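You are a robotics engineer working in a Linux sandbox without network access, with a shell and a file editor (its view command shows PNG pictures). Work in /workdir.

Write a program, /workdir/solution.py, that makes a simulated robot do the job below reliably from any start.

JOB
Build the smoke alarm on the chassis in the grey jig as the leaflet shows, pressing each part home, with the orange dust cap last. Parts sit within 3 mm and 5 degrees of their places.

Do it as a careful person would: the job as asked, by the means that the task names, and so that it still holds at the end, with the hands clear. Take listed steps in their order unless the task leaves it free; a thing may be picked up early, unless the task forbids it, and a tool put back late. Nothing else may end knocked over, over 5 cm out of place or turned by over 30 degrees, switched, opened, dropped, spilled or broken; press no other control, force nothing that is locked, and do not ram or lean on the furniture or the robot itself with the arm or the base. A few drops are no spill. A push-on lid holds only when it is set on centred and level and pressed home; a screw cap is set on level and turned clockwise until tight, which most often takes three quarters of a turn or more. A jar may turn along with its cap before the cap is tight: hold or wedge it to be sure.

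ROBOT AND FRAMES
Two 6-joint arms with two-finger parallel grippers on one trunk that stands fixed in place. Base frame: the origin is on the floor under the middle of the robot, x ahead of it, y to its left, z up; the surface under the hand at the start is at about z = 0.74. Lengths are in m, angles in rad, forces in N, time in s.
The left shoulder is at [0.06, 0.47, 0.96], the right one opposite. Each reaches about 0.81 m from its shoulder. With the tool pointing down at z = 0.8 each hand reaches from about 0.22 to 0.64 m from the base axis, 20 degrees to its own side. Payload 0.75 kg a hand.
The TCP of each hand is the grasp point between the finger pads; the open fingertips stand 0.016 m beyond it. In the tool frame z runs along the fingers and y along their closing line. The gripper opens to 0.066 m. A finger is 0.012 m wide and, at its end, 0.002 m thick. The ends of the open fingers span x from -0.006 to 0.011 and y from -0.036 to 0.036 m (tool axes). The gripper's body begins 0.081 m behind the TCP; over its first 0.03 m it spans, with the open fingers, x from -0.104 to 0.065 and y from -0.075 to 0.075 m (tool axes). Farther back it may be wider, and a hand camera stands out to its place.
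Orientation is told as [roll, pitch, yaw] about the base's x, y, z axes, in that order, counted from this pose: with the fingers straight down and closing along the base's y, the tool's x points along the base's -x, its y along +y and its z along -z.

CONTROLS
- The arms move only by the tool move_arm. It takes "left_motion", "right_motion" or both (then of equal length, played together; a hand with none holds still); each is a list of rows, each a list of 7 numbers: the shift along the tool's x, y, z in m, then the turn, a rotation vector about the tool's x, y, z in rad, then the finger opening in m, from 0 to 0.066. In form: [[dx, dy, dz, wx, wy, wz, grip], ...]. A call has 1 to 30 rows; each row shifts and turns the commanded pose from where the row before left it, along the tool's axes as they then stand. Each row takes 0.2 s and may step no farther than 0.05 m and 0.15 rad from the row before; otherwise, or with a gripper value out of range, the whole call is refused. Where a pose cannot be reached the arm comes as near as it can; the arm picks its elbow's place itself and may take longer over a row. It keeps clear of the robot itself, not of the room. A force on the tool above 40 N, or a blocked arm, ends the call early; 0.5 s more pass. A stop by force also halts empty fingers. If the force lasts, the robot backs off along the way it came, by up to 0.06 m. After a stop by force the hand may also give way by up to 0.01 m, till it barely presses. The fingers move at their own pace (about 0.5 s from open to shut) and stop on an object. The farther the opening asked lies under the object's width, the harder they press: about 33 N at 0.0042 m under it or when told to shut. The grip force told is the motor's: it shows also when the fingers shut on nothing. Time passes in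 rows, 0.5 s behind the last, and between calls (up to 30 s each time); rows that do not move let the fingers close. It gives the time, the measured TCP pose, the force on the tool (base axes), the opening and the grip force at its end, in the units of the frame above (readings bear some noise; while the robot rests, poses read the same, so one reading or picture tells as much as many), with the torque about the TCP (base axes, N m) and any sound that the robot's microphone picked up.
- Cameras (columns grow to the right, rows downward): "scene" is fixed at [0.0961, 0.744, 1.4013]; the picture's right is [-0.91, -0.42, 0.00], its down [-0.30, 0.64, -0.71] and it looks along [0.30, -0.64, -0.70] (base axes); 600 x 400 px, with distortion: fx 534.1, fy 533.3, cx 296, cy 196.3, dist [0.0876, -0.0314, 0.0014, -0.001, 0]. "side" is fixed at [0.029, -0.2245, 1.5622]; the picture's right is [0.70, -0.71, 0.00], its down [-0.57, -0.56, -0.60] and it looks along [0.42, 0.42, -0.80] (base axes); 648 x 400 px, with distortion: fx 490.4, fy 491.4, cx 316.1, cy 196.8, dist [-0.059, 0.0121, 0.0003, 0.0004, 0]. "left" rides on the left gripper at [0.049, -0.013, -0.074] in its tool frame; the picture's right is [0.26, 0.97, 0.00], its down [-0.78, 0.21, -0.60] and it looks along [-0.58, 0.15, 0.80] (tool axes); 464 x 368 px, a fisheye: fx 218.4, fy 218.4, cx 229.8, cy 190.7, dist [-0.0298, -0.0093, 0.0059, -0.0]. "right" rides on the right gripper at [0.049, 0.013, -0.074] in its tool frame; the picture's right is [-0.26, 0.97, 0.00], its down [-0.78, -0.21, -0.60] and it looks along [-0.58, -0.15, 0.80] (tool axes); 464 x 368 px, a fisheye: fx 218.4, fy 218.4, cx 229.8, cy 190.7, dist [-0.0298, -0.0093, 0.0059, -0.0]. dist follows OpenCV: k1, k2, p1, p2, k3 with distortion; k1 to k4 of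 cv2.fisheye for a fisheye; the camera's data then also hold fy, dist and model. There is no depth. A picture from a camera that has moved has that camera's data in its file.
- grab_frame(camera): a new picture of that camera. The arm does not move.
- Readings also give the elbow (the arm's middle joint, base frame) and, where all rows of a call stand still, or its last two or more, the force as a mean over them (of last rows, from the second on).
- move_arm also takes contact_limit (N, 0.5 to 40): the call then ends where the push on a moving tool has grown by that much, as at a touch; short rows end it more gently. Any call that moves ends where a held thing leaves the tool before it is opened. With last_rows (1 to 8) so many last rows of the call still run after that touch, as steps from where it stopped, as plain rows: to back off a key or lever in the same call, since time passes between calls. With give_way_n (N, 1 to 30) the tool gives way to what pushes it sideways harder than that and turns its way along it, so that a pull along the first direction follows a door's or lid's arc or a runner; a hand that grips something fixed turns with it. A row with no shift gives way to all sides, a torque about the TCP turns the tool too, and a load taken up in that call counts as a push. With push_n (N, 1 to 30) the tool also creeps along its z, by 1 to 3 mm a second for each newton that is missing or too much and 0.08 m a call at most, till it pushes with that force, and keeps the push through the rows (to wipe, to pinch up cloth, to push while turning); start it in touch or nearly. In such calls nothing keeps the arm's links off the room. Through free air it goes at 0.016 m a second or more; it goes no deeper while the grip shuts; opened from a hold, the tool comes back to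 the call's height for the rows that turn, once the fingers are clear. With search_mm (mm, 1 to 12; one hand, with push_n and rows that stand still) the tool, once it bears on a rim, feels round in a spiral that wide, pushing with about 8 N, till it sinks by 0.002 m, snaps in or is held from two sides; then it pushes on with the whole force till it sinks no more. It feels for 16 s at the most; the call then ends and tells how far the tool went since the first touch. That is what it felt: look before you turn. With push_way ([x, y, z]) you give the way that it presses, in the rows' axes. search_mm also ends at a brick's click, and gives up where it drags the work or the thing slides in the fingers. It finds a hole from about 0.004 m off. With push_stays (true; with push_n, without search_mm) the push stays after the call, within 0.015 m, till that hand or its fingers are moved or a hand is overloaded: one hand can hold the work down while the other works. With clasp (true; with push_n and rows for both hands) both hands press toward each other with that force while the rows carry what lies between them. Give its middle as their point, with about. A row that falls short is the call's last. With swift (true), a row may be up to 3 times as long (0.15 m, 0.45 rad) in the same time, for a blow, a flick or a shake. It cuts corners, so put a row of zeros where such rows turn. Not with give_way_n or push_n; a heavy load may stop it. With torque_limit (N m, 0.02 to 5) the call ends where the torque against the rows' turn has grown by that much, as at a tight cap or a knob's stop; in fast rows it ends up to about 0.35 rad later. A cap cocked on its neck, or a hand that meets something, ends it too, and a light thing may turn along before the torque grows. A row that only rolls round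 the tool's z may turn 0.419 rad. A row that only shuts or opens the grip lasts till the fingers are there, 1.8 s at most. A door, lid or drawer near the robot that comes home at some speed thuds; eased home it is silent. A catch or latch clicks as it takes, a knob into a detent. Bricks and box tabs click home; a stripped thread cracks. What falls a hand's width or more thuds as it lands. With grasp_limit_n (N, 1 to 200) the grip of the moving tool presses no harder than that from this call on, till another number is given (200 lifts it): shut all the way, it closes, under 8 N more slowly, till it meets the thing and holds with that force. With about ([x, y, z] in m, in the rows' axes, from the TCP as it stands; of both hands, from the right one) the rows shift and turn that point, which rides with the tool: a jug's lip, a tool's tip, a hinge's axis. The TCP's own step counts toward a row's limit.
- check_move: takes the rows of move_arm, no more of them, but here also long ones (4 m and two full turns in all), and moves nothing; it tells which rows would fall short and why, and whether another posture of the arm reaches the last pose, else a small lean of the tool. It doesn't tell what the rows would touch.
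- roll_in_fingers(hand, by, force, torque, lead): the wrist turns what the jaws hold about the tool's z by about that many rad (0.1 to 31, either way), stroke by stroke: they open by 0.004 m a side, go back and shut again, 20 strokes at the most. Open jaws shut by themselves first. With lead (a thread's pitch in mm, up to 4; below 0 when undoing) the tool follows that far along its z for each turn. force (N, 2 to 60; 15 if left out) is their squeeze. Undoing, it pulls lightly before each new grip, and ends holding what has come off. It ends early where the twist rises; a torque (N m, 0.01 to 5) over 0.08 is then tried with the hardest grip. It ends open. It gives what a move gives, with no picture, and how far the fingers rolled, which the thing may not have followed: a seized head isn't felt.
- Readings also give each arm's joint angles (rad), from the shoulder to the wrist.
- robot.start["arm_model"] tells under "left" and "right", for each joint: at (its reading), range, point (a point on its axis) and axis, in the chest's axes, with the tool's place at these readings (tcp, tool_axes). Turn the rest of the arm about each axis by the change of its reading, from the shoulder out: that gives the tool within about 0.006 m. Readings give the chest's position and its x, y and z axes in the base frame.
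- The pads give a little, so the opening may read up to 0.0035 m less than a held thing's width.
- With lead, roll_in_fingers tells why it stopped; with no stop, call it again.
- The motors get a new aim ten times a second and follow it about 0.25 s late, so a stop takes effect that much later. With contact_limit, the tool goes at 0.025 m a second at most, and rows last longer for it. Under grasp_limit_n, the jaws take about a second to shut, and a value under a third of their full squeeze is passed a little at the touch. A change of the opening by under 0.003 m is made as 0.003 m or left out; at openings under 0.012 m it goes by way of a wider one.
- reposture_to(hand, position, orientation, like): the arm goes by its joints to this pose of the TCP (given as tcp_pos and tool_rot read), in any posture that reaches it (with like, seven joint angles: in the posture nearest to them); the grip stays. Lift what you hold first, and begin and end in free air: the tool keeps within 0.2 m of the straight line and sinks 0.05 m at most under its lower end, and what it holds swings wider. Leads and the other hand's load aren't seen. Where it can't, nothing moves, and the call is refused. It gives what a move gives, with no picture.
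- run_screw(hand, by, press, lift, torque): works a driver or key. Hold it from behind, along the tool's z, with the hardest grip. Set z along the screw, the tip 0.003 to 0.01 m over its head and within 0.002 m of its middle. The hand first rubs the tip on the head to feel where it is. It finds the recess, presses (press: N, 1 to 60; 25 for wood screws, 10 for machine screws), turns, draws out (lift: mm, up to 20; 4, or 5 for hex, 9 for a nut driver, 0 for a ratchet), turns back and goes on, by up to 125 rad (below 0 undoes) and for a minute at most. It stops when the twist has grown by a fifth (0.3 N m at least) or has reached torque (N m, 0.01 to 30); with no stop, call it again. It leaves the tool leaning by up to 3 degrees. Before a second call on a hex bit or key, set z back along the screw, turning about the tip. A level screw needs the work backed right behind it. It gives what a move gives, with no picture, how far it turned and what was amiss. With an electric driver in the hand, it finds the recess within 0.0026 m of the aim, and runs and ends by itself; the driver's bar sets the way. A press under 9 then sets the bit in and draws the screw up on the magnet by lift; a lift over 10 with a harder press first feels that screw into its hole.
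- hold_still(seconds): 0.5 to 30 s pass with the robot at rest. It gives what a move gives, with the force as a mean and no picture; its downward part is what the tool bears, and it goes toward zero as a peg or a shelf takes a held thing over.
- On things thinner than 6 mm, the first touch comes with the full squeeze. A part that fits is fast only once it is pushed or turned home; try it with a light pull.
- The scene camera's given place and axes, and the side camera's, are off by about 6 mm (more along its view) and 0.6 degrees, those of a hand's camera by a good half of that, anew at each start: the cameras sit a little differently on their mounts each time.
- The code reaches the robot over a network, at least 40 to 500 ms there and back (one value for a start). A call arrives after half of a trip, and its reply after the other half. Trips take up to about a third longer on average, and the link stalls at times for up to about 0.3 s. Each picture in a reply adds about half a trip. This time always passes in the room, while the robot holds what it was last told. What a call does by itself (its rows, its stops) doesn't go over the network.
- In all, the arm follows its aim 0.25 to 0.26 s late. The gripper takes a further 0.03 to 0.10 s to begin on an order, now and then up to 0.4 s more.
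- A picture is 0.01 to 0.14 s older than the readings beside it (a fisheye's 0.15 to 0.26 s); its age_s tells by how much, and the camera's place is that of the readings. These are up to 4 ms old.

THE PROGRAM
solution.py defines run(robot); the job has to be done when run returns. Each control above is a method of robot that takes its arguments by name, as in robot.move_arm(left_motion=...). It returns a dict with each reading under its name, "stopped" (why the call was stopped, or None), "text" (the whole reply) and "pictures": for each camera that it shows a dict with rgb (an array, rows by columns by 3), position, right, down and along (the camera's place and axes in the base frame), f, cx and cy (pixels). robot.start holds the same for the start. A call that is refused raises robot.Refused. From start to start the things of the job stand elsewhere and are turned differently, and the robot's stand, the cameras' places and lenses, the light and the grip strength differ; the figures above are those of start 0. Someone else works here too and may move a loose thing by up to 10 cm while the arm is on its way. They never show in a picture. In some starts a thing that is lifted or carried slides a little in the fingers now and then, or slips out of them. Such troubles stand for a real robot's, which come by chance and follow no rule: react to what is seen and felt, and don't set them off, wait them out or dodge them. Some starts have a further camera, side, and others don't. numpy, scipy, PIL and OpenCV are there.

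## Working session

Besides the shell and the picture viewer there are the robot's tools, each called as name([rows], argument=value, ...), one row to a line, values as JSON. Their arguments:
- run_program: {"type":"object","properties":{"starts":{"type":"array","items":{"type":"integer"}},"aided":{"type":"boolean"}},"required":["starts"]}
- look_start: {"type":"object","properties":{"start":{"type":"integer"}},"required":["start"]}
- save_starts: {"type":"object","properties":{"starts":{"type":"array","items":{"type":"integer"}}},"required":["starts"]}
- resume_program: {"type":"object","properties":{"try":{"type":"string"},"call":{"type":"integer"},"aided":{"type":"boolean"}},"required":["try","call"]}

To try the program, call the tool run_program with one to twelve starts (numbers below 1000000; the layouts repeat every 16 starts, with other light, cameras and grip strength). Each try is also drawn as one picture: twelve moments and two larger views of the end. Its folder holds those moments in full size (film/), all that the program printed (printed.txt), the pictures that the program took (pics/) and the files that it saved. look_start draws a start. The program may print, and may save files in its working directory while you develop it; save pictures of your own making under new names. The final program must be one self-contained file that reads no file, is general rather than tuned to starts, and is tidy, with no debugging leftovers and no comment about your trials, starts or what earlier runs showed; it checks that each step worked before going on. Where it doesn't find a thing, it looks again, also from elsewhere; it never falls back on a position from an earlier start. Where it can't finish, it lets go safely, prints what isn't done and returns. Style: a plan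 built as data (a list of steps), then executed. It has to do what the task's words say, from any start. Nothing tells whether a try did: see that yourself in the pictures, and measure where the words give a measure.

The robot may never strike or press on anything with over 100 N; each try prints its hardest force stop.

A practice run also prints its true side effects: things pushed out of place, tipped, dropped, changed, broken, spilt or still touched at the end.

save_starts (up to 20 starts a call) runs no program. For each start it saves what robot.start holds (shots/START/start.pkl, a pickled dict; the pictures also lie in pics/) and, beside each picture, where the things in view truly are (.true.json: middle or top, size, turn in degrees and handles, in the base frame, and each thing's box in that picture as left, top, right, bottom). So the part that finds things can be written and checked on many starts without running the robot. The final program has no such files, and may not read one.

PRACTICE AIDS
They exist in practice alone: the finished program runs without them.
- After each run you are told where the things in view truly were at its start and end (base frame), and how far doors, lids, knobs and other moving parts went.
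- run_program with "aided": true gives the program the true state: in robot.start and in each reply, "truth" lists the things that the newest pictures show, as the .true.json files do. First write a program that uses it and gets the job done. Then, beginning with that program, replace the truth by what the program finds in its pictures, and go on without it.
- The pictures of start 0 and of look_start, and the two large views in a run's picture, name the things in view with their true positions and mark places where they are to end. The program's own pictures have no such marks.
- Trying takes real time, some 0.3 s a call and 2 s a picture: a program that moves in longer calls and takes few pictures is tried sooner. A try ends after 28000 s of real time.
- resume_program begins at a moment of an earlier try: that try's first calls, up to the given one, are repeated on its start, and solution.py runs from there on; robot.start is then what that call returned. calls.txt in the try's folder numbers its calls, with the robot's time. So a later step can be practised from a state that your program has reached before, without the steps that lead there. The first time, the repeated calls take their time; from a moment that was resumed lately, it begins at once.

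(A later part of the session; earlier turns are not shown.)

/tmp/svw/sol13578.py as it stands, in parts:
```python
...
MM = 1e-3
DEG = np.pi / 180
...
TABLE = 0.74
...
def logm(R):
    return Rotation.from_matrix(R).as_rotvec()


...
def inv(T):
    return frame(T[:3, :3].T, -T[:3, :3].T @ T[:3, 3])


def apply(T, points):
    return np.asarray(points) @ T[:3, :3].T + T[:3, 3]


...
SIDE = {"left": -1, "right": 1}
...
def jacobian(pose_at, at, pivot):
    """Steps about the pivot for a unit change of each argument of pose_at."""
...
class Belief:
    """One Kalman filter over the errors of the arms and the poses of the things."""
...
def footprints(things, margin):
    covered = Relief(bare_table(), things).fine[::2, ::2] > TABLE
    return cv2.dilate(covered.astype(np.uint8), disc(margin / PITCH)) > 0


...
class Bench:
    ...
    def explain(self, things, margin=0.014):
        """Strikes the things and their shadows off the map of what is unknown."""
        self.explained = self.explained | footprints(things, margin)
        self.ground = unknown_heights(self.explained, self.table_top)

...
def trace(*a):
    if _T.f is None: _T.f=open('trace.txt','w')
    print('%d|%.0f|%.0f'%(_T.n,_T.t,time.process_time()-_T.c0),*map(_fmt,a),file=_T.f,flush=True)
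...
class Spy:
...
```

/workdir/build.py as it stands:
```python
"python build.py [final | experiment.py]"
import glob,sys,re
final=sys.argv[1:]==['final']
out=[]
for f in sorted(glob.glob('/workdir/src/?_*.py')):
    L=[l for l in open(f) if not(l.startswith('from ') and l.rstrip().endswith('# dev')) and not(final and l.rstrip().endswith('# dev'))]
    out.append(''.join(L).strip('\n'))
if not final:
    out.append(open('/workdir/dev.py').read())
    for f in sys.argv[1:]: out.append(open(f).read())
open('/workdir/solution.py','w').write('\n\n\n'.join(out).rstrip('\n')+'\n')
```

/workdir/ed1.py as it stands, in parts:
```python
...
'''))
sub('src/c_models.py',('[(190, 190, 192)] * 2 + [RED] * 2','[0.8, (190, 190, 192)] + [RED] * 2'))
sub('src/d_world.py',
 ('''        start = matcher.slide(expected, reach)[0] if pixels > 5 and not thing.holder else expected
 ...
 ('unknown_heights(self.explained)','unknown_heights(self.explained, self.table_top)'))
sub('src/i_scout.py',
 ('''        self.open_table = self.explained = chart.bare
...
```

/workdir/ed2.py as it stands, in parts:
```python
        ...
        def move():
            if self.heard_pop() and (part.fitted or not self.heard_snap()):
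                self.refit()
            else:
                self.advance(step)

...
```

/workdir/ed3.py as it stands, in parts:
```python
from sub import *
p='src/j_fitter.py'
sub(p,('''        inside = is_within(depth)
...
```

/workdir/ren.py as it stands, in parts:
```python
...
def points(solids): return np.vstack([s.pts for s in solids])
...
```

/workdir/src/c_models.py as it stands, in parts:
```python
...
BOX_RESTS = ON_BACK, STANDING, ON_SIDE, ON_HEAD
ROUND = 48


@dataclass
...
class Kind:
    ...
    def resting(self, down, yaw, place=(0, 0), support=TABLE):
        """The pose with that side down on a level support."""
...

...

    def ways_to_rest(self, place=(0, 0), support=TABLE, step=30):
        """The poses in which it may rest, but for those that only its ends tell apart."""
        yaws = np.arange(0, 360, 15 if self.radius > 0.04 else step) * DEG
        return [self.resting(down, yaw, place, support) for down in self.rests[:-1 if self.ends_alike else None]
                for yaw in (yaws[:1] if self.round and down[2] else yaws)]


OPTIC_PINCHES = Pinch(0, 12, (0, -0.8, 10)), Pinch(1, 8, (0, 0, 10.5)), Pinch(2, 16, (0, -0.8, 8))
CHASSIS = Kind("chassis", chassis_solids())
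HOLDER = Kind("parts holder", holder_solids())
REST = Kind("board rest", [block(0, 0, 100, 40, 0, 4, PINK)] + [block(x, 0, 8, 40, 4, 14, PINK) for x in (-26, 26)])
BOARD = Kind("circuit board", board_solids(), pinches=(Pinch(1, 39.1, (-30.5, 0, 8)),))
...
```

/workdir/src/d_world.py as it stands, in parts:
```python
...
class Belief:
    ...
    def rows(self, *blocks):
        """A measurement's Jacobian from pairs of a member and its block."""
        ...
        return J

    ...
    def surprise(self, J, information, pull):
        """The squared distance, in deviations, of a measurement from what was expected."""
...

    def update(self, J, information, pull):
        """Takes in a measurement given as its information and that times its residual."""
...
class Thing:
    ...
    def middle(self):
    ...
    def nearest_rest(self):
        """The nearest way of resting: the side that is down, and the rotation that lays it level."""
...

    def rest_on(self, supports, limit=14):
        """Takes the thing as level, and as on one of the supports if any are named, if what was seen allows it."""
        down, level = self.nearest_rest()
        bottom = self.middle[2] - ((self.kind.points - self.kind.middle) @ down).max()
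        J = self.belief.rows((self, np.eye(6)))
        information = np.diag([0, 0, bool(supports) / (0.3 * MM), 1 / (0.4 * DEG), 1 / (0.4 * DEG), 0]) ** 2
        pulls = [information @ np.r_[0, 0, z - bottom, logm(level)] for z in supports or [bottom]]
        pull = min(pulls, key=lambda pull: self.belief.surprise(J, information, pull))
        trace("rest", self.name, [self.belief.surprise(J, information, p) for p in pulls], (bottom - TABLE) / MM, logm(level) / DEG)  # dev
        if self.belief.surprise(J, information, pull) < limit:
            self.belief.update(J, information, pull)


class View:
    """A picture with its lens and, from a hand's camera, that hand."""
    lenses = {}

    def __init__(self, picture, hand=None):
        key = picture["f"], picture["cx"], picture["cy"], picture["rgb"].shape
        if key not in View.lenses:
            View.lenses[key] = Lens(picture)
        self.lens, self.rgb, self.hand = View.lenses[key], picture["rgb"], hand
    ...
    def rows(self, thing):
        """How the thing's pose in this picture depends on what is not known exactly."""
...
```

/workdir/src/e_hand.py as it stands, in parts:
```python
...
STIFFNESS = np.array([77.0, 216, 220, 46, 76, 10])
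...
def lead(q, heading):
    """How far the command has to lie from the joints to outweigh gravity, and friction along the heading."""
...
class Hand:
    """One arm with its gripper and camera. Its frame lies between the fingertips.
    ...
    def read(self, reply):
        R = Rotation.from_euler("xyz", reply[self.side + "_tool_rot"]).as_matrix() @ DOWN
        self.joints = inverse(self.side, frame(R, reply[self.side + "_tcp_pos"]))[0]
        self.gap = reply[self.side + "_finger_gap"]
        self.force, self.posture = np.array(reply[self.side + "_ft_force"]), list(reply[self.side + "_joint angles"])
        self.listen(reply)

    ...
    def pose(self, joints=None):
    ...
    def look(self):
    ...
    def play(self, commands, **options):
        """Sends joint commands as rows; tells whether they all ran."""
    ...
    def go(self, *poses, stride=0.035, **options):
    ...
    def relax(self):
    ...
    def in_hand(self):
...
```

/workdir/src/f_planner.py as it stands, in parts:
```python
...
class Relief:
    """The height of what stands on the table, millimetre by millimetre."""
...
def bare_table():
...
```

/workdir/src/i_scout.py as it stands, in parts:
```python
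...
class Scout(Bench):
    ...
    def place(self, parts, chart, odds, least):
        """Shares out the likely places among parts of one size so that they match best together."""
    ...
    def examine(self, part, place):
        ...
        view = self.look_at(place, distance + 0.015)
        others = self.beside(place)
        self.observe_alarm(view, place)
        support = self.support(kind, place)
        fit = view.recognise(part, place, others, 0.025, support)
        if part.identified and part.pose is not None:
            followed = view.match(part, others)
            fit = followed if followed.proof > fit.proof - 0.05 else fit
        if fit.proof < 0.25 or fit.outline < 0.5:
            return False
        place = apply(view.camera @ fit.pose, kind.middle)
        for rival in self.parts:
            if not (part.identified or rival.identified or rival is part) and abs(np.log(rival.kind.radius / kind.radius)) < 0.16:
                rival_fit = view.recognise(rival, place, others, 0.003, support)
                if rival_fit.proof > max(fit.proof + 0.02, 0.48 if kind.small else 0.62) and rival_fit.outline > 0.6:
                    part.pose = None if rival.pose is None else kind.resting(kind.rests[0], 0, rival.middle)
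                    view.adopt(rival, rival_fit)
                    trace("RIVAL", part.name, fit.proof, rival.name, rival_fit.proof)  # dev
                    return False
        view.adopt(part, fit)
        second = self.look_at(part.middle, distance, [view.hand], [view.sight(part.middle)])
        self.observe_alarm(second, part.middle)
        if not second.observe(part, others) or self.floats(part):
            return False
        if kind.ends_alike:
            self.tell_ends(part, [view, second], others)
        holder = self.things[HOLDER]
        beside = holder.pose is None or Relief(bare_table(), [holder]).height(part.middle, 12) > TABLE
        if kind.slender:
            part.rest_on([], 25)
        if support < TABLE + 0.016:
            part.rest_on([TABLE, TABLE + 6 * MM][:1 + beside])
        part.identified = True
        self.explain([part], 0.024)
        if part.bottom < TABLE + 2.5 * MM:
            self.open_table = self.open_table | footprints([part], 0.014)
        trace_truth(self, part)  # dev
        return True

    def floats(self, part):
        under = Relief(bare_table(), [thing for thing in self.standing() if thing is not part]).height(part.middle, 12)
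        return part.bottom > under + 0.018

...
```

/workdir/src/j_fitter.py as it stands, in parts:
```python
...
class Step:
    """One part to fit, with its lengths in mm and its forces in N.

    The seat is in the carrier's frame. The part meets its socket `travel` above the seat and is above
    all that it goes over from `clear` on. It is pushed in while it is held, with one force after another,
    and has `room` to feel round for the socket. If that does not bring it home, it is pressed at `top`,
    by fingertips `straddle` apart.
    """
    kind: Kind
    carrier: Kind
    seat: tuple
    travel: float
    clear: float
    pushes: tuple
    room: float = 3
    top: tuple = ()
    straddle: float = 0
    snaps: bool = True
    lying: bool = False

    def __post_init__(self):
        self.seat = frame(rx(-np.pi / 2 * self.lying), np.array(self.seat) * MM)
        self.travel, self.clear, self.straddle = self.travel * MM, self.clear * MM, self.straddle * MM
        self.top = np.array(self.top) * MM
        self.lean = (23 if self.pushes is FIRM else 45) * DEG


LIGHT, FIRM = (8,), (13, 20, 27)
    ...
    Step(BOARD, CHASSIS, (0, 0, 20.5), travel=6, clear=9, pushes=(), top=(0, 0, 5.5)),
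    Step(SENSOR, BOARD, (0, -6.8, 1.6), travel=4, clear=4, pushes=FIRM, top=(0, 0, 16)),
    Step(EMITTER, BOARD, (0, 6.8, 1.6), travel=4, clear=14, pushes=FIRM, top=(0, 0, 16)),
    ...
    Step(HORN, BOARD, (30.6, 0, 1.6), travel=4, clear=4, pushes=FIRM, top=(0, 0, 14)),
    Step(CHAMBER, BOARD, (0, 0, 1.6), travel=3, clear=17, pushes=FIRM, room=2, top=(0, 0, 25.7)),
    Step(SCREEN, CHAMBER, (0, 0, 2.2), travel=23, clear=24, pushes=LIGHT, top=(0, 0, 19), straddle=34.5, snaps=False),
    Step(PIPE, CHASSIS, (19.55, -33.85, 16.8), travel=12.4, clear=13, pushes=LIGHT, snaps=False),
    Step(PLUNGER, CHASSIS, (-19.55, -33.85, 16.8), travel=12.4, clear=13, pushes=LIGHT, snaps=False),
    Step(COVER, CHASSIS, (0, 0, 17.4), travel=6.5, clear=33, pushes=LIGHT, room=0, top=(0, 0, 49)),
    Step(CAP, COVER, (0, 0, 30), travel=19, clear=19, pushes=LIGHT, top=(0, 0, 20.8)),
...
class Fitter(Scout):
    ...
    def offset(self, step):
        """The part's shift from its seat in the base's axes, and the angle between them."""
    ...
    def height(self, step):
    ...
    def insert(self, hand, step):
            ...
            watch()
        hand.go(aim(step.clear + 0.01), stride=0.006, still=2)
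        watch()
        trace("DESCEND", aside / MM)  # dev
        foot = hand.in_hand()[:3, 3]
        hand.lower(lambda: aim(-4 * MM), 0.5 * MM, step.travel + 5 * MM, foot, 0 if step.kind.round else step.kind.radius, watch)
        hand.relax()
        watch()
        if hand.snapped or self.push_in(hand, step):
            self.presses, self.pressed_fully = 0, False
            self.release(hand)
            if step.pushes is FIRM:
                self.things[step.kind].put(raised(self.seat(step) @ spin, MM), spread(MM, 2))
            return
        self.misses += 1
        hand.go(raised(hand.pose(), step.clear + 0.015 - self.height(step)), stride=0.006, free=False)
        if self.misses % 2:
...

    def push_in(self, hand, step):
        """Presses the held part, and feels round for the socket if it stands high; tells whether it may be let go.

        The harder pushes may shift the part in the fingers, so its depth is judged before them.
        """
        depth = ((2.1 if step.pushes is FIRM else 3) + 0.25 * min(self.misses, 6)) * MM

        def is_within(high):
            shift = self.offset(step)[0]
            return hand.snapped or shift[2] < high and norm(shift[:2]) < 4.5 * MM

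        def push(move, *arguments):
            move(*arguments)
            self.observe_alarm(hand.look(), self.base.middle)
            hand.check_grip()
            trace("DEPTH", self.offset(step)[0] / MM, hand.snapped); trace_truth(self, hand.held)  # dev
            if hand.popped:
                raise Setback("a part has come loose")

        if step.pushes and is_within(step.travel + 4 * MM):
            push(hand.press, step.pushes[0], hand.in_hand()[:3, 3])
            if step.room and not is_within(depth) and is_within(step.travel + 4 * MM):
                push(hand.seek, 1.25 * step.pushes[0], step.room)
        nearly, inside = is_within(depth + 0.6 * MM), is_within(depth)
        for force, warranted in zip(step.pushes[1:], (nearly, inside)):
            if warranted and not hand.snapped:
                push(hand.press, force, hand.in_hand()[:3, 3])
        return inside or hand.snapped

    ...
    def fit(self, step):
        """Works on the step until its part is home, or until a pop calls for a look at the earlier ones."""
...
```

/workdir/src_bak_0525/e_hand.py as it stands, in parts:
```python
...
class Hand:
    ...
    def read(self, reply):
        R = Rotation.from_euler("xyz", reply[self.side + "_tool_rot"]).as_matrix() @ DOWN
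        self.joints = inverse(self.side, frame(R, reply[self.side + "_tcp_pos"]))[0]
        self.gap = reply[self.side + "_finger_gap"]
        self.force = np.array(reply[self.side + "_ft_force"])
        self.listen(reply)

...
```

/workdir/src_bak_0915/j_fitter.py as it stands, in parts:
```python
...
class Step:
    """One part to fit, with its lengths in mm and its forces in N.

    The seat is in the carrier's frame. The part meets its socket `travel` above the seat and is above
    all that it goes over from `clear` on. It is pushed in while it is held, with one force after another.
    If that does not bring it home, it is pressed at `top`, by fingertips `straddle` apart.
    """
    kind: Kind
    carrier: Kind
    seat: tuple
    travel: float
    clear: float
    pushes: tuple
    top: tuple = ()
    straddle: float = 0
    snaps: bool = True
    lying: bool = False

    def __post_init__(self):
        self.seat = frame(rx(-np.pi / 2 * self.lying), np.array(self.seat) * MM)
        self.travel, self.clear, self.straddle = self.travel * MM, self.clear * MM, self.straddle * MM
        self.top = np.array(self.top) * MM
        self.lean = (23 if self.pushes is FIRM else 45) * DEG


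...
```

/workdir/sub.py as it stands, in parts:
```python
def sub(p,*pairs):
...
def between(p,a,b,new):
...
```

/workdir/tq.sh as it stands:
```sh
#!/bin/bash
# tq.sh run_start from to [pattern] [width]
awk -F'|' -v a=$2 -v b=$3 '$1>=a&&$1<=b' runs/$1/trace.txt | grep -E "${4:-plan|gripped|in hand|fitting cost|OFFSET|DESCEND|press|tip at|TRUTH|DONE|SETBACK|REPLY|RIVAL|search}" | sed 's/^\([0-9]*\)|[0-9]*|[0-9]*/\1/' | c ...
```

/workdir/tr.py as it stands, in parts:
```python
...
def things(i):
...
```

```bash
cd /workdir && python - <<'EOF'
from sub import *
between('src/e_hand.py','    def press(self','    def relax(self','''    def bearing(self, force, point):
        """The command that strains the soft joints so that a point of the hand's frame pushes straight down."""
        strain = -force * jacobian(self.pose, self.joints, apply(self.pose(), point))[2] / STIFFNESS
        return self.joints + lead(self.joints, np.tanh(strain / 0.01)) + strain

    def press(self, force, point):
        end = self.bearing(force, point)
        self.play(list(np.linspace(self.command, end, 9)[1:]) + [end] * 2)
        trace("press", force, self.force)  # dev
        self.relax()

    def rub(self, force, point, radius):
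        """Bears down while the wrist circles, so that a part on the rim of its socket slips in."""
        end, share = self.bearing(force, point), np.linspace(0, 1, 25)
        wrist = np.linalg.pinv(jacobian(self.pose, self.joints, apply(self.pose(), point))[[0, 1, 5], 3:])
        spiral = radius * np.sin(np.pi * share) * np.array([np.cos(6 * np.pi * share), np.sin(6 * np.pi * share)])
        circling = end + np.pad((wrist[:, :2] @ spiral).T, ((0, 0), (3, 0)))
        self.play([*np.linspace(self.command, end, 5)[1:], *circling])
        trace("rub", force, self.force, self.snapped)  # dev
        self.relax()

''')
EOF
grep -n "def relax" -B3 -A3 src/e_hand.py; cat sub.py
cat > x9.py <<'EOF'
def run(robot):
    robot=Spy(robot)
    side=[s for s in SIDE if robot.start[s+'_finger_gap']<0.05][0]
    hand=Hand(robot,Belief(),side); hand.grip=0.0
    foot=np.array([0,0,13*MM])
    def tell(w):
        hand.look(); T=robot.truth; c=np.array(T['alarm chassis']['centre']); p=np.array(T['smoke chamber']['centre'])
        print(w,((p-c)[:2]/MM).round(1),round(p[2]/MM-775,1),T['smoke chamber']['tilt'],(hand.pose()[:3,3]/MM).round(1),hand.snapped,hand.popped)
    tell('start')
    for f,r in ((5,2),(5,3),(5,4),(8,5)):
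        if hand.snapped: break
        hand.rub(f,foot,r*MM); tell((f,r))
    if not hand.snapped: hand.press(13,foot); tell('P13')
EOF
python build.py x9.py
```

```text
240-        trace("rub", force, self.force, self.snapped)  # dev
241-        self.relax()
242-
243:    def relax(self):
244-        self.play(list(np.linspace(self.command, self.joints + lead(self.joints, 0), 4)[1:]))
245-
246-    def set_grip(self, opening, **options):
def sub(p,*pairs):
    s=open(p).read()
    for a,b in pairs:
        assert s.count(a)==1,(p,a,s.count(a))
        s=s.replace(a,b)
    open(p,'w').write(s)
def between(p,a,b,new):
    s=open(p).read(); i=s.index(a); j=s.index(b,i)
    open(p,'w').write(s[:i]+new+s[j:])
```

resume_program(try="031_start70", call=759, aided=true)

```text
start 70: the program crashed; ended at 954 s after 0 calls; force stops 0; side effects: ab chamber is still touched; picture: runs/032_start70/film.png
truly, at the start (base frame, m): insect screen middle [0.546, -0.111, 0.749], turned 131.0 degrees; test plunger middle [0.494, -0.108, 0.762], turned 148.0 degrees; red light pipe middle [0.36, -0.096, 0.761], turned 90.0 degrees; small circuit board middle [0.324, 0.024, 0.751], turned -12.0 degrees; blue light emitter middle [0.55, -0.008, 0.744], turned 28.0 degrees; yellow light sensor middle [0.457, -0.04, 0.75], turned 164.0 degrees; lithium cell middle [0.471, 0.001, 0.755], turned 0.0 degrees; brass horn middle [0.359, 0.107, 0.747], turned -12.0 degrees; smoke chamber middle [0.435, -0.155, 0.753], turned -5.0 degrees; alarm cover middle [0.423, 0.304, 0.764], turned -82.0 degrees; orange dust cap middle [0.373, 0.182, 0.75], turned -171.0 degrees; pink board rest middle [0.275, 0.22, 0.747], turned -90.0 degrees; pink parts holder middle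 [0.39, -0.065, 0.747], turned -90.0 degrees; alarm chassis middle [0.47, 0.09, 0.758], turned -90.0 degrees
truly, at the end (base frame, m): insect screen middle [0.546, -0.111, 0.749], turned 131.0 degrees; test plunger middle [0.494, -0.108, 0.762], turned 148.0 degrees; red light pipe middle [0.36, -0.096, 0.761], turned 90.0 degrees; small circuit board middle [0.47, 0.091, 0.767], turned -91.0 degrees; blue light emitter middle [0.476, 0.09, 0.77], turned -90.0 degrees; yellow light sensor middle [0.463, 0.091, 0.77], turned -91.0 degrees; lithium cell middle [0.47, 0.121, 0.771], turned -90.0 degrees; brass horn middle [0.469, 0.06, 0.769], turned -13.0 degrees; smoke chamber middle [0.471, 0.09, 0.779], turned 168.0 degrees; alarm cover middle [0.423, 0.304, 0.764], turned -82.0 degrees; orange dust cap middle [0.373, 0.182, 0.75], turned -171.0 degrees; alarm chassis middle [0.47, 0.09, 0.758], turned -90.0 degrees; pink parts holder middle [0.39, -0.065, 0.747], turned -90.0 degrees; alarm leaflet middle [0.698, 0.125, 0.873], turned -90.0 degrees; pink board rest middle [0.275, 0.22, 0.747], turned -90.0 degrees; main circuit board middle [0.415, -0.465, 0.769], turned -90.0 degrees
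truly, parts that move: brown shipping carton right bottom flap turns from 90 (shut) to 0 (open) degrees: -0 at the start, -0 to -0 on the way, -0 at the end; brown shipping carton right wall turns from 90 (shut) to 0 (open) degrees: 2 at the start, 2 to 2 on the way, 2 at the end
Traceback (most recent call last):
  File "solution.py", line 2424, in run
    robot=Spy(robot)
          ^^^
NameError: name 'Spy' is not defined
```

```bash
cd /workdir && python build.py x0.py x9.py
```

```text
(no output)
```

resume_program(try="031_start70", call=759, aided=true)

```text
start 70: the program ran to its end; ended at 989 s after 16 calls; force stops 0; side effects: ab chamber is still touched; picture: runs/033_start70/film.png
truly, at the start (base frame, m): insect screen middle [0.546, -0.111, 0.749], turned 131.0 degrees; test plunger middle [0.494, -0.108, 0.762], turned 148.0 degrees; red light pipe middle [0.36, -0.096, 0.761], turned 90.0 degrees; small circuit board middle [0.324, 0.024, 0.751], turned -12.0 degrees; blue light emitter middle [0.55, -0.008, 0.744], turned 28.0 degrees; yellow light sensor middle [0.457, -0.04, 0.75], turned 164.0 degrees; lithium cell middle [0.471, 0.001, 0.755], turned 0.0 degrees; brass horn middle [0.359, 0.107, 0.747], turned -12.0 degrees; smoke chamber middle [0.435, -0.155, 0.753], turned -5.0 degrees; alarm cover middle [0.423, 0.304, 0.764], turned -82.0 degrees; orange dust cap middle [0.373, 0.182, 0.75], turned -171.0 degrees; pink board rest middle [0.275, 0.22, 0.747], turned -90.0 degrees; pink parts holder middle [0.39, -0.065, 0.747], turned -90.0 degrees; alarm chassis middle [0.47, 0.09, 0.758], turned -90.0 degrees
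truly, at the end (base frame, m): insect screen middle [0.546, -0.111, 0.749], turned 131.0 degrees; test plunger middle [0.494, -0.108, 0.762], turned 148.0 degrees; red light pipe middle [0.36, -0.096, 0.761], turned 90.0 degrees; small circuit board middle [0.471, 0.09, 0.767], turned -91.0 degrees; lithium cell middle [0.471, 0.12, 0.771], turned -90.0 degrees; brass horn middle [0.47, 0.059, 0.769], turned -13.0 degrees; smoke chamber middle [0.473, 0.088, 0.778], turned 169.0 degrees; alarm cover middle [0.423, 0.304, 0.764], turned -82.0 degrees; orange dust cap middle [0.373, 0.182, 0.75], turned -171.0 degrees; alarm chassis middle [0.471, 0.089, 0.758], turned -90.0 degrees; pink parts holder middle [0.39, -0.065, 0.747], turned -90.0 degrees; alarm leaflet middle [0.698, 0.125, 0.873], turned -90.0 degrees; pink board rest middle [0.275, 0.22, 0.747], turned -90.0 degrees; main circuit board middle [0.415, -0.465, 0.769], turned -90.0 degrees; dark board rest middle [0.415, -0.465, 0.747], turned -90.0 degrees; standby battery middle [0.525, -0.42, 0.771], turned -88.0 degrees
start [1. 0.] 4.0 2 [473.1  94.5 778.8] False False
(5, 2) [2. 0.] 3.0 2 [473.3  93.8 777.8] False False
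(5, 3) [ 2. -1.] 3.0 2 [473.7  93.3 777.9] False False
(5, 4) [ 2. -1.] 3.0 2 [474.3  92.7 777.6] False False
(8, 5) [ 3. -1.] 3.0 2 [474.5  92.6 777.4] False False
P13 [ 2. -1.] 3.0 2 [474.7  92.4 777.3] False False
```

```bash
cd /workdir && python - <<'EOF'
from sub import *
between('src/e_hand.py','    def rub(self','    def relax(self','''    def rub(self, force, point, shift):
        """Bears down while the wrist circles and urges the point along, so that a part on a rim slips in."""
        end, share = self.bearing(force, point), np.linspace(0, 1, 25)
        wrist = np.linalg.pinv(jacobian(self.pose, self.joints, apply(self.pose(), point))[[0, 1, 5], 3:])
        circle = 2.5 * MM * np.c_[np.cos(6 * np.pi * share), np.sin(6 * np.pi * share)]
        circling = end + np.pad(np.sin(np.pi * share)[:, None] * (circle + shift) @ wrist[:, :2].T, ((0, 0), (3, 0)))
        self.play([*np.linspace(self.command, end, 5)[1:], *circling])
        trace("rub", force, self.force, self.snapped)  # dev
        self.relax()

''')
sub('x9.py',('for f,r in ((5,2),(5,3),(5,4),(8,5)):','for f,r in ((4,1),(4,2),(4,3),(4,4)):'),('hand.rub(f,foot,r*MM)','hand.rub(f,foot,r*MM*np.array([-1.2,-0.4]))'))
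EOF
python build.py x0.py x9.py
```

```text
(no output)
```

resume_program(try="031_start70", call=759, aided=true)

```text
start 70: the program ran to its end; ended at 989 s after 16 calls; force stops 0; side effects: ab chamber is still touched; picture: runs/034_start70/film.png
truly, at the start (base frame, m): insect screen middle [0.546, -0.111, 0.749], turned 131.0 degrees; test plunger middle [0.494, -0.108, 0.762], turned 148.0 degrees; red light pipe middle [0.36, -0.096, 0.761], turned 90.0 degrees; small circuit board middle [0.324, 0.024, 0.751], turned -12.0 degrees; blue light emitter middle [0.55, -0.008, 0.744], turned 28.0 degrees; yellow light sensor middle [0.457, -0.04, 0.75], turned 164.0 degrees; lithium cell middle [0.471, 0.001, 0.755], turned 0.0 degrees; brass horn middle [0.359, 0.107, 0.747], turned -12.0 degrees; smoke chamber middle [0.435, -0.155, 0.753], turned -5.0 degrees; alarm cover middle [0.423, 0.304, 0.764], turned -82.0 degrees; orange dust cap middle [0.373, 0.182, 0.75], turned -171.0 degrees; pink board rest middle [0.275, 0.22, 0.747], turned -90.0 degrees; pink parts holder middle [0.39, -0.065, 0.747], turned -90.0 degrees; alarm chassis middle [0.47, 0.09, 0.758], turned -90.0 degrees
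truly, at the end (base frame, m): insect screen middle [0.546, -0.111, 0.749], turned 131.0 degrees; test plunger middle [0.494, -0.108, 0.762], turned 148.0 degrees; red light pipe middle [0.36, -0.096, 0.761], turned 90.0 degrees; small circuit board middle [0.471, 0.09, 0.767], turned -91.0 degrees; lithium cell middle [0.471, 0.12, 0.771], turned -90.0 degrees; brass horn middle [0.47, 0.059, 0.769], turned -13.0 degrees; smoke chamber middle [0.471, 0.09, 0.775], turned 169.0 degrees; alarm cover middle [0.423, 0.304, 0.764], turned -82.0 degrees; orange dust cap middle [0.373, 0.182, 0.75], turned -171.0 degrees; alarm chassis middle [0.471, 0.089, 0.759], turned -90.0 degrees; pink parts holder middle [0.39, -0.065, 0.747], turned -90.0 degrees; alarm leaflet middle [0.698, 0.125, 0.873], turned -90.0 degrees; pink board rest middle [0.275, 0.22, 0.747], turned -90.0 degrees; main circuit board middle [0.415, -0.465, 0.769], turned -90.0 degrees; dark board rest middle [0.415, -0.465, 0.747], turned -90.0 degrees; standby battery middle [0.525, -0.42, 0.771], turned -88.0 degrees
start [1. 0.] 4.0 2 [473.1  94.5 778.8] False False
(4, 1) [1. 0.] 1.0 2 [472.4  94.1 775.8] False False
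(4, 2) [0. 0.] 1.0 2 [473.1  93.4 775.6] False False
(4, 3) [1. 0.] 1.0 3 [472.8  93.4 775.5] False False
(4, 4) [1. 0.] 1.0 3 [472.6  93.3 775.6] False False
P13 [0. 1.] 0.0 1 [472.3  93.4 773.8] True False
```

```bash
cd /workdir && for p in screen pipe plunger cover cap; do echo == $p; python t61.py "runs/031_*" $p | sed -E 's/\[[^]]* ([^ ]*)\]\/\[/\1\/[/g' | cut -c1-110 | paste - - ; done; ./tq.sh 031_start72 136 145 'press|DEPTH|DONE|SETBACK|TRUTH|REPLY|SEEN|tip at' 200;  ./tq.sh 031_start58 236 262 'plan|gripped|in hand|fitting cost|DESCEND|press|DEPTH|DONE|SETBACK|TRUTH|REPLY|SEEN|tip at|put down' 150
```

```text
== screen
58 L22 246 1.2/[0.6 -0.3 1.2] t1 P8 1.8/[-0.4 -0.3 1.2] t2	58 L26 273 0.5/[-0.1 -0.3 0.2] t1 P8 0.4/[-0.1 -0.3 0.2] t0
60 L0 248 1.0/[0.1 -0.4 1.2] t0 P8 0.6/[0.2 -0.4 0.2] t0	61 L7 221 -0.0/[0.9 0.2 -0.0] t0 P8 -0.0/[1.0 0.2 0.0] t0
66 L16 219 -0.1/[0.2 0.5 0.7] t1 P8 -0.0/[0.2 1.5 -0.3] t1	67 L15 251 1.6/[0.4 -0.2 1.4] t1 P8 1.5/[0.4 -0.2 0.4] t1
68 L16 328 1.3/[1.3 0.1 2.0] t1 P8 0.3/[0.4 0.2 0.0] t0	69 L36 228 -0.0/[-0.2 1.1 0.2] t1 P8 0.5/[0.9 1.0 1.2] t1
70 L0 301 0.8/[0.9 -0.2 1.2] t0 P8 0.4/[-0.1 -0.1 0.2] t0	71 L0 254 0.3/[-0.3 -0.4 0.1] t1 P8 0.4/[-0.4 -1.4 0.2] t1
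72 L22 279 0.8/[-0.1 0.2 0.0] t0 P8 0.8/[0.9 1.3 -0.1] t0	73 L16 236 0.4/[0.3 1.0 0.7] t1 P8 -0.5/[0.3 -0.0 -0.3] t0
== pipe
58 L21 303 1.8/[0.6 0.2 -0.3] t2 P8 2.0/[0.6 -0.7 -0.2] t2	60 L13 276 -1.1/[1.0 -1.7 -0.2] t0 P8 -0.8/[-0.1 -1.7 -0.1] t0
61 L13 247 1.5/[0.8 -1.1 0.6] t4 P8 1.4/[0.9 -1.2 -0.3] t4	66 L7 244 -0.9/[0.9 0.0 1.5] t1 P8 -2.0/[0.8 -0.1 -0.4] t1
67 L14 274 0.5/[-0.1 -0.4 -0.5] t1 P8 0.8/[0.8 -0.4 -0.5] t1	68 L7 352 1.8/[-0.1 -0.5 0.9] t1 P8 1.2/[0.9 -0.5 -0.1] t1
69 L22 255 1.1/[-0.1 -0.3 0.7] t1 P8 1.2/[-0.1 -0.3 -0.3] t1	70 L21 331 5.1/[-1.4 1.0 2.7] t1 P8 2.1/[-1.3 1.0 -0.3] t1
71 L14 279 0.5/[-0.0 -0.8 -0.5] t0 P8 0.3/[-0.0 -1.8 -0.5] t0	72 L6 306 1.1/[0.6 0.3 0.5] t1 P8 0.2/[0.6 -0.7 -0.4] t1
73 L6 261 -1.9/[1.1 -1.2 -0.6] t1 P8 -1.4/[1.2 -0.2 0.3] t0	
== plunger
58 L29 333 9.8/[0.5 1.2 10.2] t0 P8 1.8/[0.5 -0.9 2.2] t1	60 L0 302 -0.7/[-0.1 0.6 0.3] t2 P8 -1.0/[0.9 0.6 0.3] t2
61 L0 277 -1.6/[0.9 -0.3 -0.1] t1 P8 -1.6/[0.9 -0.4 -0.1] t1	66 L14 272 -0.3/[0.2 1.2 0.1] t2 P8 -0.0/[0.1 1.2 0.1] t2
67 L0 311 0.0/[-0.7 -0.8 0.0] t2 P8 0.3/[-0.6 0.2 0.0] t2	68 L29 376 1.8/[0.6 0.1 1.3] t4 P8 1.8/[0.5 0.2 0.3] t4
69 L50 286 0.1/[0.4 -0.0 0.2] t3 P8 -0.3/[-0.6 1.0 0.2] t2	70 L37 354 -0.6/[0.9 1.4 0.1] t6 P8 -2.2/[-0.1 0.2 0.1] t5
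71 L30 304 -1.1/[0.5 -0.2 0.2] t0 P8 -1.7/[0.5 -1.2 0.2] t1	72 L14 332 -0.2/[0.4 0.4 0.0] t1 P8 -0.1/[0.5 0.3 -0.0] t1
73 L21 288 0.9/[0.6 0.6 0.0] t3 P8 1.1/[0.6 0.5 0.1] t3	
== cover
58 L13 363 0.9/[1.3 -0.2 1.2] t1 P8 3.8/[3.3 -3.2 5.1] t3	58 L17 380 1.5/[-0.1 -0.3 1.2] t1 P8 0.8/[-0.1 -1.4 1.2] t0
60 L0 327 0.8/[-0.6 -0.6 1.1] t0 P8 2.8/[0.3 0.4 3.0] t0	61 L7 310 0.0/[0.2 -0.8 0.9] t0 P8 0.0/[-0.1 -0.9 0.9] t0
66 L14 298 0.3/[0.9 -1.1 1.2] t0 P8 0.7/[-0.1 -0.0 1.2] t0	67 L7 335 0.0/[0.3 -0.7 1.0] t0 P8 0.2/[0.4 0.4 1.1] t0
68 L41 406 2.1/[-0.9 0.6 2.4] t1 P8 1.4/[-1.0 0.4 1.4] t0	69 L1 310 -0.8/[1.7 -0.6 1.0] t0 P8 -0.7/[0.5 0.6 1.0] t0
70 L5 382 0.9/[0.0 -1.1 1.1] t0 P8 1.0/[0.1 -0.2 1.1] t0	71 L0 334 0.7/[0.1 -0.1 2.1] t1 P8 0.3/[0.2 -0.2 1.0] t1
72 L37 367 3.8/[1.0 0.3 4.2] t2 P8 2.5/[0.8 0.5 2.3] t0	73 L14 321 1.1/[0.2 -0.1 0.8] t1 P8 0.6/[1.3 0.0 0.9] t0
== cap
58 L15 408 2.5/[0.0 0.5 3.6] t2 P8 0.8/[-1.1 0.6 1.6] t0	60 L2 353 4.7/[1.7 -0.6 4.6] t0 P8 3.1/[0.6 0.4 2.7] t1 S 0.5/[0.7 0.4 0.7] t0 SNAP
61 L8 335 0.1/[-0.6 -0.2 1.5] t1 SNAP	66 L15 328 2.0/[0.2 -0.4 3.8] t0 P8 1.8/[0.2 -0.3 2.8] t1
67 L8 357 1.9/[-0.1 0.6 1.6] t1 P8 0.6/[-1.3 0.7 0.6] t1 SNAP	68 L22 432 2.6/[0.1 -0.8 2.8] t1 P8 2.0/[0.0 -0.8 2.8] t1
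69 L0 335 0.1/[0.7 0.6 0.6] t0 SNAP	70 L0 404 2.0/[-0.2 1.1 1.6] t0 P8 2.0/[-0.2 0.2 1.6] t0
71 L0 358 1.7/[-0.4 -0.2 2.6] t0 P8 0.6/[-0.6 0.0 1.5] t0 SNAP	72 L22 396 1.2/[-1.5 -0.1 1.8] t2 P8 0.3/[-0.6 -0.1 1.8] t2 SNAP
73 L38 345 0.9/[-0.8 0.9 1.1] t1 P8 0.2/[-2.0 0.8 0.1] t1 SNAP	
138 press 13 [0.7 -0.6 14.4]
139 DEPTH [0.08 -0.28 -1.64] False
139 REPLY heard: snap
139 press 20 [5.5 4.4 25.5]
139 REPLY heard: pop
140 DEPTH [-0.2 -0.13 -2.64] True
140 SETBACK a part has come loose 
140 DONE blue emitter True
140 TRUTH blue emitter [527 -60 30] 89 0 est-truth [-0.2 0 0.5] z axis [-0 0 1]
142 SEEN [0.12 -0.36 0.43] 0.09
142 TRUTH blue emitter [527 -60 30] 89 0 est-truth [-0.1 -0.4 0.9] z axis [-0 0 1]
144 tip at [0.91 1.21 -0.57] lean 15.32
144 press 13 [-1.1 -0.2 20.7]
144 tip at [0.81 1.31 -0.57] False
144 press 20 [-3.9 -3.1 26.7]
144 tip at [1.09 1.29 -0.19] False
144 press 26 [-8.5 -7.2 32.7]
144 tip at [0.55 0.71 -0.03] False
144 press 31 [0.7 0.3 37.9]
144 tip at [1.7 1.13 -0.41] False
144 DONE blue emitter False
144 TRUTH blue emitter [527 -60 30] 90 0 est-truth [-0.2 -0.1 0.5] z axis [-0 0 1]
246 press 8 [3.8 -2.9 12.5]
247 DEPTH [-0.67 -0.61 1.75] False
249 TRUTH insect screen [519 40 34] -172 0 est-truth [0.6 -0.1 3.9] z axis [-0.07 0.1 0.99]
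251 tip at [0.44 -1.15 -4.56] lean 10.39
251 press 10 [3.7 -3.4 13.9]
251 tip at [1.69 -2.36 -2.03] False
253 TRUTH insect screen [519 39 34] -172 0 est-truth [1.1 0.3 3.6] z axis [-0.1 0.08 0.99]
255 tip at [1.29 -0.88 -4.16] lean 15.82
255 press 10 [1.6 -2.1 16.5]
255 tip at [2 -0.37 -2.96] False
257 TRUTH insect screen [520 39 34] -172 0 est-truth [-0.1 0.1 3.1] z axis [-0.05 0.09 0.99]
257 plan insect screen left cost 3.79 1.15 via False
260 gripped 36.4 hand in part [1.19 -1.45 9.32] [-0.34 1.04 1.25] lean 27.89
262 in hand [1.45 -0.26 -2.34] [-0.45 0.02 -0.89] 36.4
262 fitting cost 3.28 lean 26.37
```

```bash
cd /workdir && ./tq.sh 031_start72 144 153 'press|DEPTH|DONE|SETBACK|TRUTH|REPLY|SEEN' 200; grep -h "heard" runs/031_start72/trace.txt | cut -c1-100; for r in 026_start40 026_start41 029_start42 029_start46; do echo == $r; grep -B3 -A3 "heard: pop" runs/$r/trace.txt | cut -c1-130 ; done
```

```text
144 press 13 [-1.1 -0.2 20.7]
144 press 20 [-3.9 -3.1 26.7]
144 press 26 [-8.5 -7.2 32.7]
144 press 31 [0.7 0.3 37.9]
144 DONE blue emitter False
144 TRUTH blue emitter [527 -60 30] 90 0 est-truth [-0.2 -0.1 0.5] z axis [-0 0 1]
146 SEEN [0.1 -0.2 -1.15] 0.35
146 TRUTH yellow sensor [513 -61 30] -90 0 est-truth [0.3 0.7 -0.7] z axis [0 -0 1]
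148 REPLY heard: snap
148 press 13 [-5.9 -5.3 18.9]
148 DONE yellow sensor True
148 TRUTH yellow sensor [514 -60 30] -90 0 est-truth [-0.8 -0.1 0.5] z axis [-0 -0 1]
150 TRUTH cell [380 -313 8] 89 91 est-truth [0.8 -1.7 0] z axis [0.86 0.51 0]
53|274|77 REPLY heard: snap
94|498|95 REPLY heard: snap
139|722|118 REPLY heard: snap
139|723|118 REPLY heard: pop
148|835|123 REPLY heard: snap
173|949|136 REPLY heard: snap
230|1256|175 REPLY heard: snap
256|1355|186 REPLY heard: snap
372|1913|231 REPLY heard: snap
396|2014|238 REPLY heard: snap
== 026_start40
148|881|126   fit 148 circuit board  px 0.92 e 0.65 c 0.93 d [-0.2 -0.4 2.1] [-0.2 -0.6 0.1]
148|881|127 DEPTH [0.74 1.82 2.8] False
148|881|127   truth blue emitter [527 -60 34] 84 9 est-truth [-0.3 -0.5 -1.2] z axis [0.06 -0.16 0.99]
148|885|127 REPLY heard: pop
148|885|127     mv r 5 [521.1 -66.3 43.8] err [-8.8 -8.8 -15] [-1.8 2.3 -1.1] F [0 -0.4 -2.8]
148|888|127     mv r 8 [428.4 -74.4 45.2] err [-4 -8.2 -7.4] [-1.6 2 -1.4] F [0 1.2 3.1]
149|888|127   fit 149 blue emitter held px 6.55 e 0.84 c 0.88 d [0.2 -1 4] [3.2 2.6 -1.2]
== 026_start41
210|964|150   fit 210 circuit board  px 0.71 e 0.85 c 0.97 d [-0.1 0.6 -0.1] [0.1 -0.7 -0.2]
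210|964|150 DEPTH [-0.2 0.34 -1.83] True
210|964|150   truth horn [519 -90 30] 17 3 est-truth [-1.7 -0.2 -2.5] z axis [-0.04 0.01 1]
210|967|150 REPLY heard: pop
210|968|150     mv r 4 [493.4 -76.5 47.6] err [-17 12.1 -6.9] [0.1 1.3 0.9] F [2.2 2.2 -3.2]
210|968|150 DONE horn True
210|968|150 TRUTH horn [499 -92 37] 61 6 est-truth [9.8 -3.5 -7.6] z axis [-0.01 0.01 1]
== 029_start42
287|1756|234     creep 8 [-1.6 1.3 9.2] -0.01 lag [7.7 -7.1 1.6] [-3.9 3.9 4.9]
287|1758|234     creep 9 [-1.6 1.2 8.9] -0.16 lag [8.4 -7.7 1.6] [-5.7 -2 8.2]
287|1759|234     creep 10 [-1.5 1 9] -0.29 lag [9 -8 1.2] [-5.6 -1 6.4]
287|1760|234 REPLY heard: pop
287|1764|234     mv r 5 [410.2 2.2 41.3] err [-2.9 -5.1 -9.3] [-0.7 0.9 -0.4] F [3.4 9.5 -5]
287|1768|234     mv r 13 [426 -20.7 71.8] err [1.8 -5.3 -8.6] [-0.5 0.7 -0.5] F [8.7 8.4 -2.1]
288|1768|235   recognise smoke chamber [[0.91 0.75] [0.68 0.54] [0.78 0.64]]
== 029_start46
128|921|121 tip at [-0.05 -0.16 -2.39] lean 14.96
128|924|121 press 13 [8.5 -8.2 13.8]
128|926|121 tip at [-2.84 1 -1.03] False
128|929|121 REPLY heard: pop
128|929|121 press 20 [0.5 -0.9 18]
128|930|121 tip at [-7.12 3.41 -2.66] False
128|934|121     mv l 4 [510.7 36.3 68.5] err [-0.7 0.7 -0.8] [0.3 0.3 -0] F [0.3 0.6 -3.4]
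```

```bash
cd /workdir && sed -n '/^class Relief/,/^def /p' src/f_planner.py | head -60 && python - <<'EOF'
from sub import *
between('src/d_world.py','    def rest_on(self','class View:','''    def rest_on(self, supports, limit=14):
        """Takes the thing as level, and as on the likely ones of the supports; tells whether what was seen allows it."""
        down, level = self.nearest_rest()
        bottom = self.middle[2] - ((self.kind.points - self.kind.middle) @ down).max()

        def measurement(heights):
            deviations = np.array([0.3 * MM + np.ptp(heights) / 2 if supports else np.inf, 0.4 * DEG, 0.4 * DEG])
            information = np.diag(np.r_[0, 0, deviations ** -2.0, 0])
            pull = information @ np.r_[0, 0, np.mean(heights) - bottom, logm(level)]
            return self.belief.rows((self, np.eye(6))), information, pull

        heights = np.array(supports or [bottom])
        surprises = np.array([self.belief.surprise(*measurement(height)) for height in heights])
        trace("rest", self.name, (heights - TABLE) / MM, surprises, (bottom - TABLE) / MM, logm(level) / DEG)  # dev
        if surprises.min() < limit:
            self.belief.update(*measurement(heights[surprises < surprises.min() + 5]))
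        return surprises.min() < limit


''')
between('src/c_models.py','    def ways_to_rest(self','OPTIC_PINCHES =','''    def ways_to_rest(self, place=(0, 0), support=TABLE, step=30):
        """The poses in which it may rest, but for those that only its ends tell apart; on the alarm, also aslant."""
        yaws = np.arange(0, 360, 15 if self.radius > 0.04 else step) * DEG
        downs = list(self.rests[:-1 if self.ends_alike else None])
        if support > ON_ALARM:
            downs += [(a + b) / np.sqrt(2) for a, b in itertools.combinations(downs, 2) if a @ b == 0]
        return [self.resting(down, yaw, place, support) for down in downs
                for yaw in (yaws[:1] if self.round and abs(down[2]) == 1 else yaws)]


''')
sub('src/c_models.py',('ROUND = 48\n','ROUND = 48\nON_HOLDER, ON_ALARM = TABLE + 6 * MM, TABLE + 16 * MM\n'))
sub('src/i_scout.py',
('''        if fit.proof < 0.25 or fit.outline < 0.5:
''','''        taken = part.identified and Relief(self.ground, []).height(place, 2) > TABLE + 0.03
        if fit.proof < (0.5 if taken else 0.25) or fit.outline < 0.5:
'''),
('''        holder = self.things[HOLDER]
        beside = holder.pose is None or Relief(bare_table(), [holder]).height(part.middle, 12) > TABLE
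        if kind.slender:
            part.rest_on([], 25)
        if support < TABLE + 0.016:
            part.rest_on([TABLE, TABLE + 6 * MM][:1 + beside])
        part.identified = True
        self.explain([part], 0.024)
        if part.bottom < TABLE + 2.5 * MM:
            self.open_table = self.open_table | footprints([part], 0.014)
''','''        if kind.slender:
            part.rest_on([], 25)
        if support < ON_ALARM and part.rest_on(self.floors(part.middle)) and part.bottom < TABLE + MM:
            self.open_table = self.open_table | footprints([part], 0.014)
        part.identified = True
        self.explain([part], 0.024)
'''),
('''    def floats(self, part):
''','''    def floors(self, place):
        """The heights of the level surfaces that may lie under a place."""
        holder, outside = self.things[HOLDER], 0
        if holder.pose is not None:
            outside = float((np.abs(apply(inv(holder.pose), place)) - HOLDER.points.max(0))[:2].max())
        return [TABLE] * (outside > -0.016) + [ON_HOLDER] * (outside < 0.016)

    def floats(self, part):
'''))
sub('src/e_hand.py',
('''        self.force, self.posture = np.array(reply[self.side + "_ft_force"]), list(reply[self.side + "_joint angles"])
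''','''        self.force = np.array(reply[self.side + "_ft_force"])
'''))
sub('src/j_fitter.py',
('''    all that it goes over from `clear` on. It is pushed in while it is held, with one force after another,
    and has `room` to feel round for the socket. If that does not bring it home, it is pressed at `top`,
    by fingertips `straddle` apart.
''','''    all that it goes over from `clear` on. It is pushed in while it is held, with one force after another.
    If that does not bring it home, it is pressed at `top`, by fingertips `straddle` apart.
'''),
('    room: float = 3\n',''),('pushes=FIRM, room=2, ','pushes=FIRM, '),('pushes=LIGHT, room=0, ','pushes=LIGHT, '),
('self.push_in(hand, step):','self.push_in(hand, step, aside):'),
('''    def push_in(self, hand, step):
        """Presses the held part, and feels round for the socket if it stands high; tells whether it may be let go.
''','''    def push_in(self, hand, step, aside):
        """Presses the held part, and rubs it into the socket if it stands high; tells whether it may be let go.
'''),
('''        def push(move, *arguments):
            move(*arguments)
''','''        def push(move, force, *arguments):
            if hand.snapped:
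                return
            move(force, hand.in_hand()[:3, 3], *arguments)
'''),
('''        if step.pushes and is_within(step.travel + 4 * MM):
            push(hand.press, step.pushes[0], hand.in_hand()[:3, 3])
            if step.room and not is_within(depth) and is_within(step.travel + 4 * MM):
                push(hand.seek, 1.25 * step.pushes[0], step.room)
        nearly, inside = is_within(depth + 0.6 * MM), is_within(depth)
        for force, warranted in zip(step.pushes[1:], (nearly, inside)):
            if warranted and not hand.snapped:
                push(hand.press, force, hand.in_hand()[:3, 3])
''','''        for force in step.pushes[:1] * 2:
            if is_within(step.travel + 4 * MM) and not is_within(depth):
                push(hand.rub, 4, np.clip(1.5 * (aside - self.offset(step)[0])[:2], -2.5 * MM, 2.5 * MM))
            if is_within(step.travel + 4 * MM):
                push(hand.press, force)
            if is_within(depth):
                break
        nearly, inside = is_within(depth + 0.6 * MM), is_within(depth)
        for force, warranted in zip(step.pushes[1:], (nearly, inside)):
            if warranted:
                push(hand.press, force)
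'''))
EOF
grep -n "Rotation\|posture\b" src/*.py | cut -c1-140
```

```text
class Relief:
    """The height of what stands on the table, millimetre by millimetre."""

    def __init__(self, ground, things):
        self.fine = ground.copy()
        for thing in things:
            for solid in thing.kind.solids:
                points = apply(thing.pose, solid.points)
                cells = np.round((points[:, 1::-1] - AREA[0, ::-1]) / MM).astype(np.int32)
                x, y, width, height = cv2.boundingRect(cells)
                patch = self.fine[max(y, 0):y + height, max(x, 0):x + width]
                mask = np.zeros(patch.shape, np.float32)
                if mask.size:
                    cv2.fillConvexPoly(mask, cv2.convexHull(cells) - (max(x, 0), max(y, 0)), points[:, 2].max())
                    np.maximum(patch, mask, out=patch)
        self.grown = {}

    def height(self, points, margin):
        """The greatest height within the margin, in mm, of each point."""
        if margin not in self.grown:
            kernel = disc(margin) if margin < 8 else np.ones((2 * margin + 1,) * 2, np.uint8)
            self.grown[margin] = cv2.dilate(self.fine, kernel)
        cells = np.clip(((points[..., :2] - AREA[0]) / MM + 0.5).astype(int), 0, np.array(self.fine.shape) - 1)
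        return self.grown[margin][cells[..., 0], cells[..., 1]]

    def clearance(self, poses, cloud, margin):
        """How far the cloud stays above everything, for each pose."""
        points = cloud @ np.swapaxes(poses[..., :3, :3], -1, -2) + poses[..., None, :3, 3]
        return (points[..., 2] - self.height(points, margin)).min(-1)


def bare_table():
src/a_geometry.py:9:from scipy.spatial.transform import Rotation
src/a_geometry.py:24:    """Rotation about one coordinate axis; takes arrays of angles too."""
src/a_geometry.py:52:    return Rotation.from_matrix(R).as_rotvec()
src/d_world.py:131:        self.stated = frame(Rotation.from_matrix(axes).as_matrix(), picture["position"])
src/e_hand.py:45:        R = Rotation.from_euler("xyz", reply[self.side + "_tool_rot"]).as_matrix() @ DOWN
src/e_hand.py:78:        """A cost for the posture at T: infinite without that much reach to spare, and high near the limits."""
```

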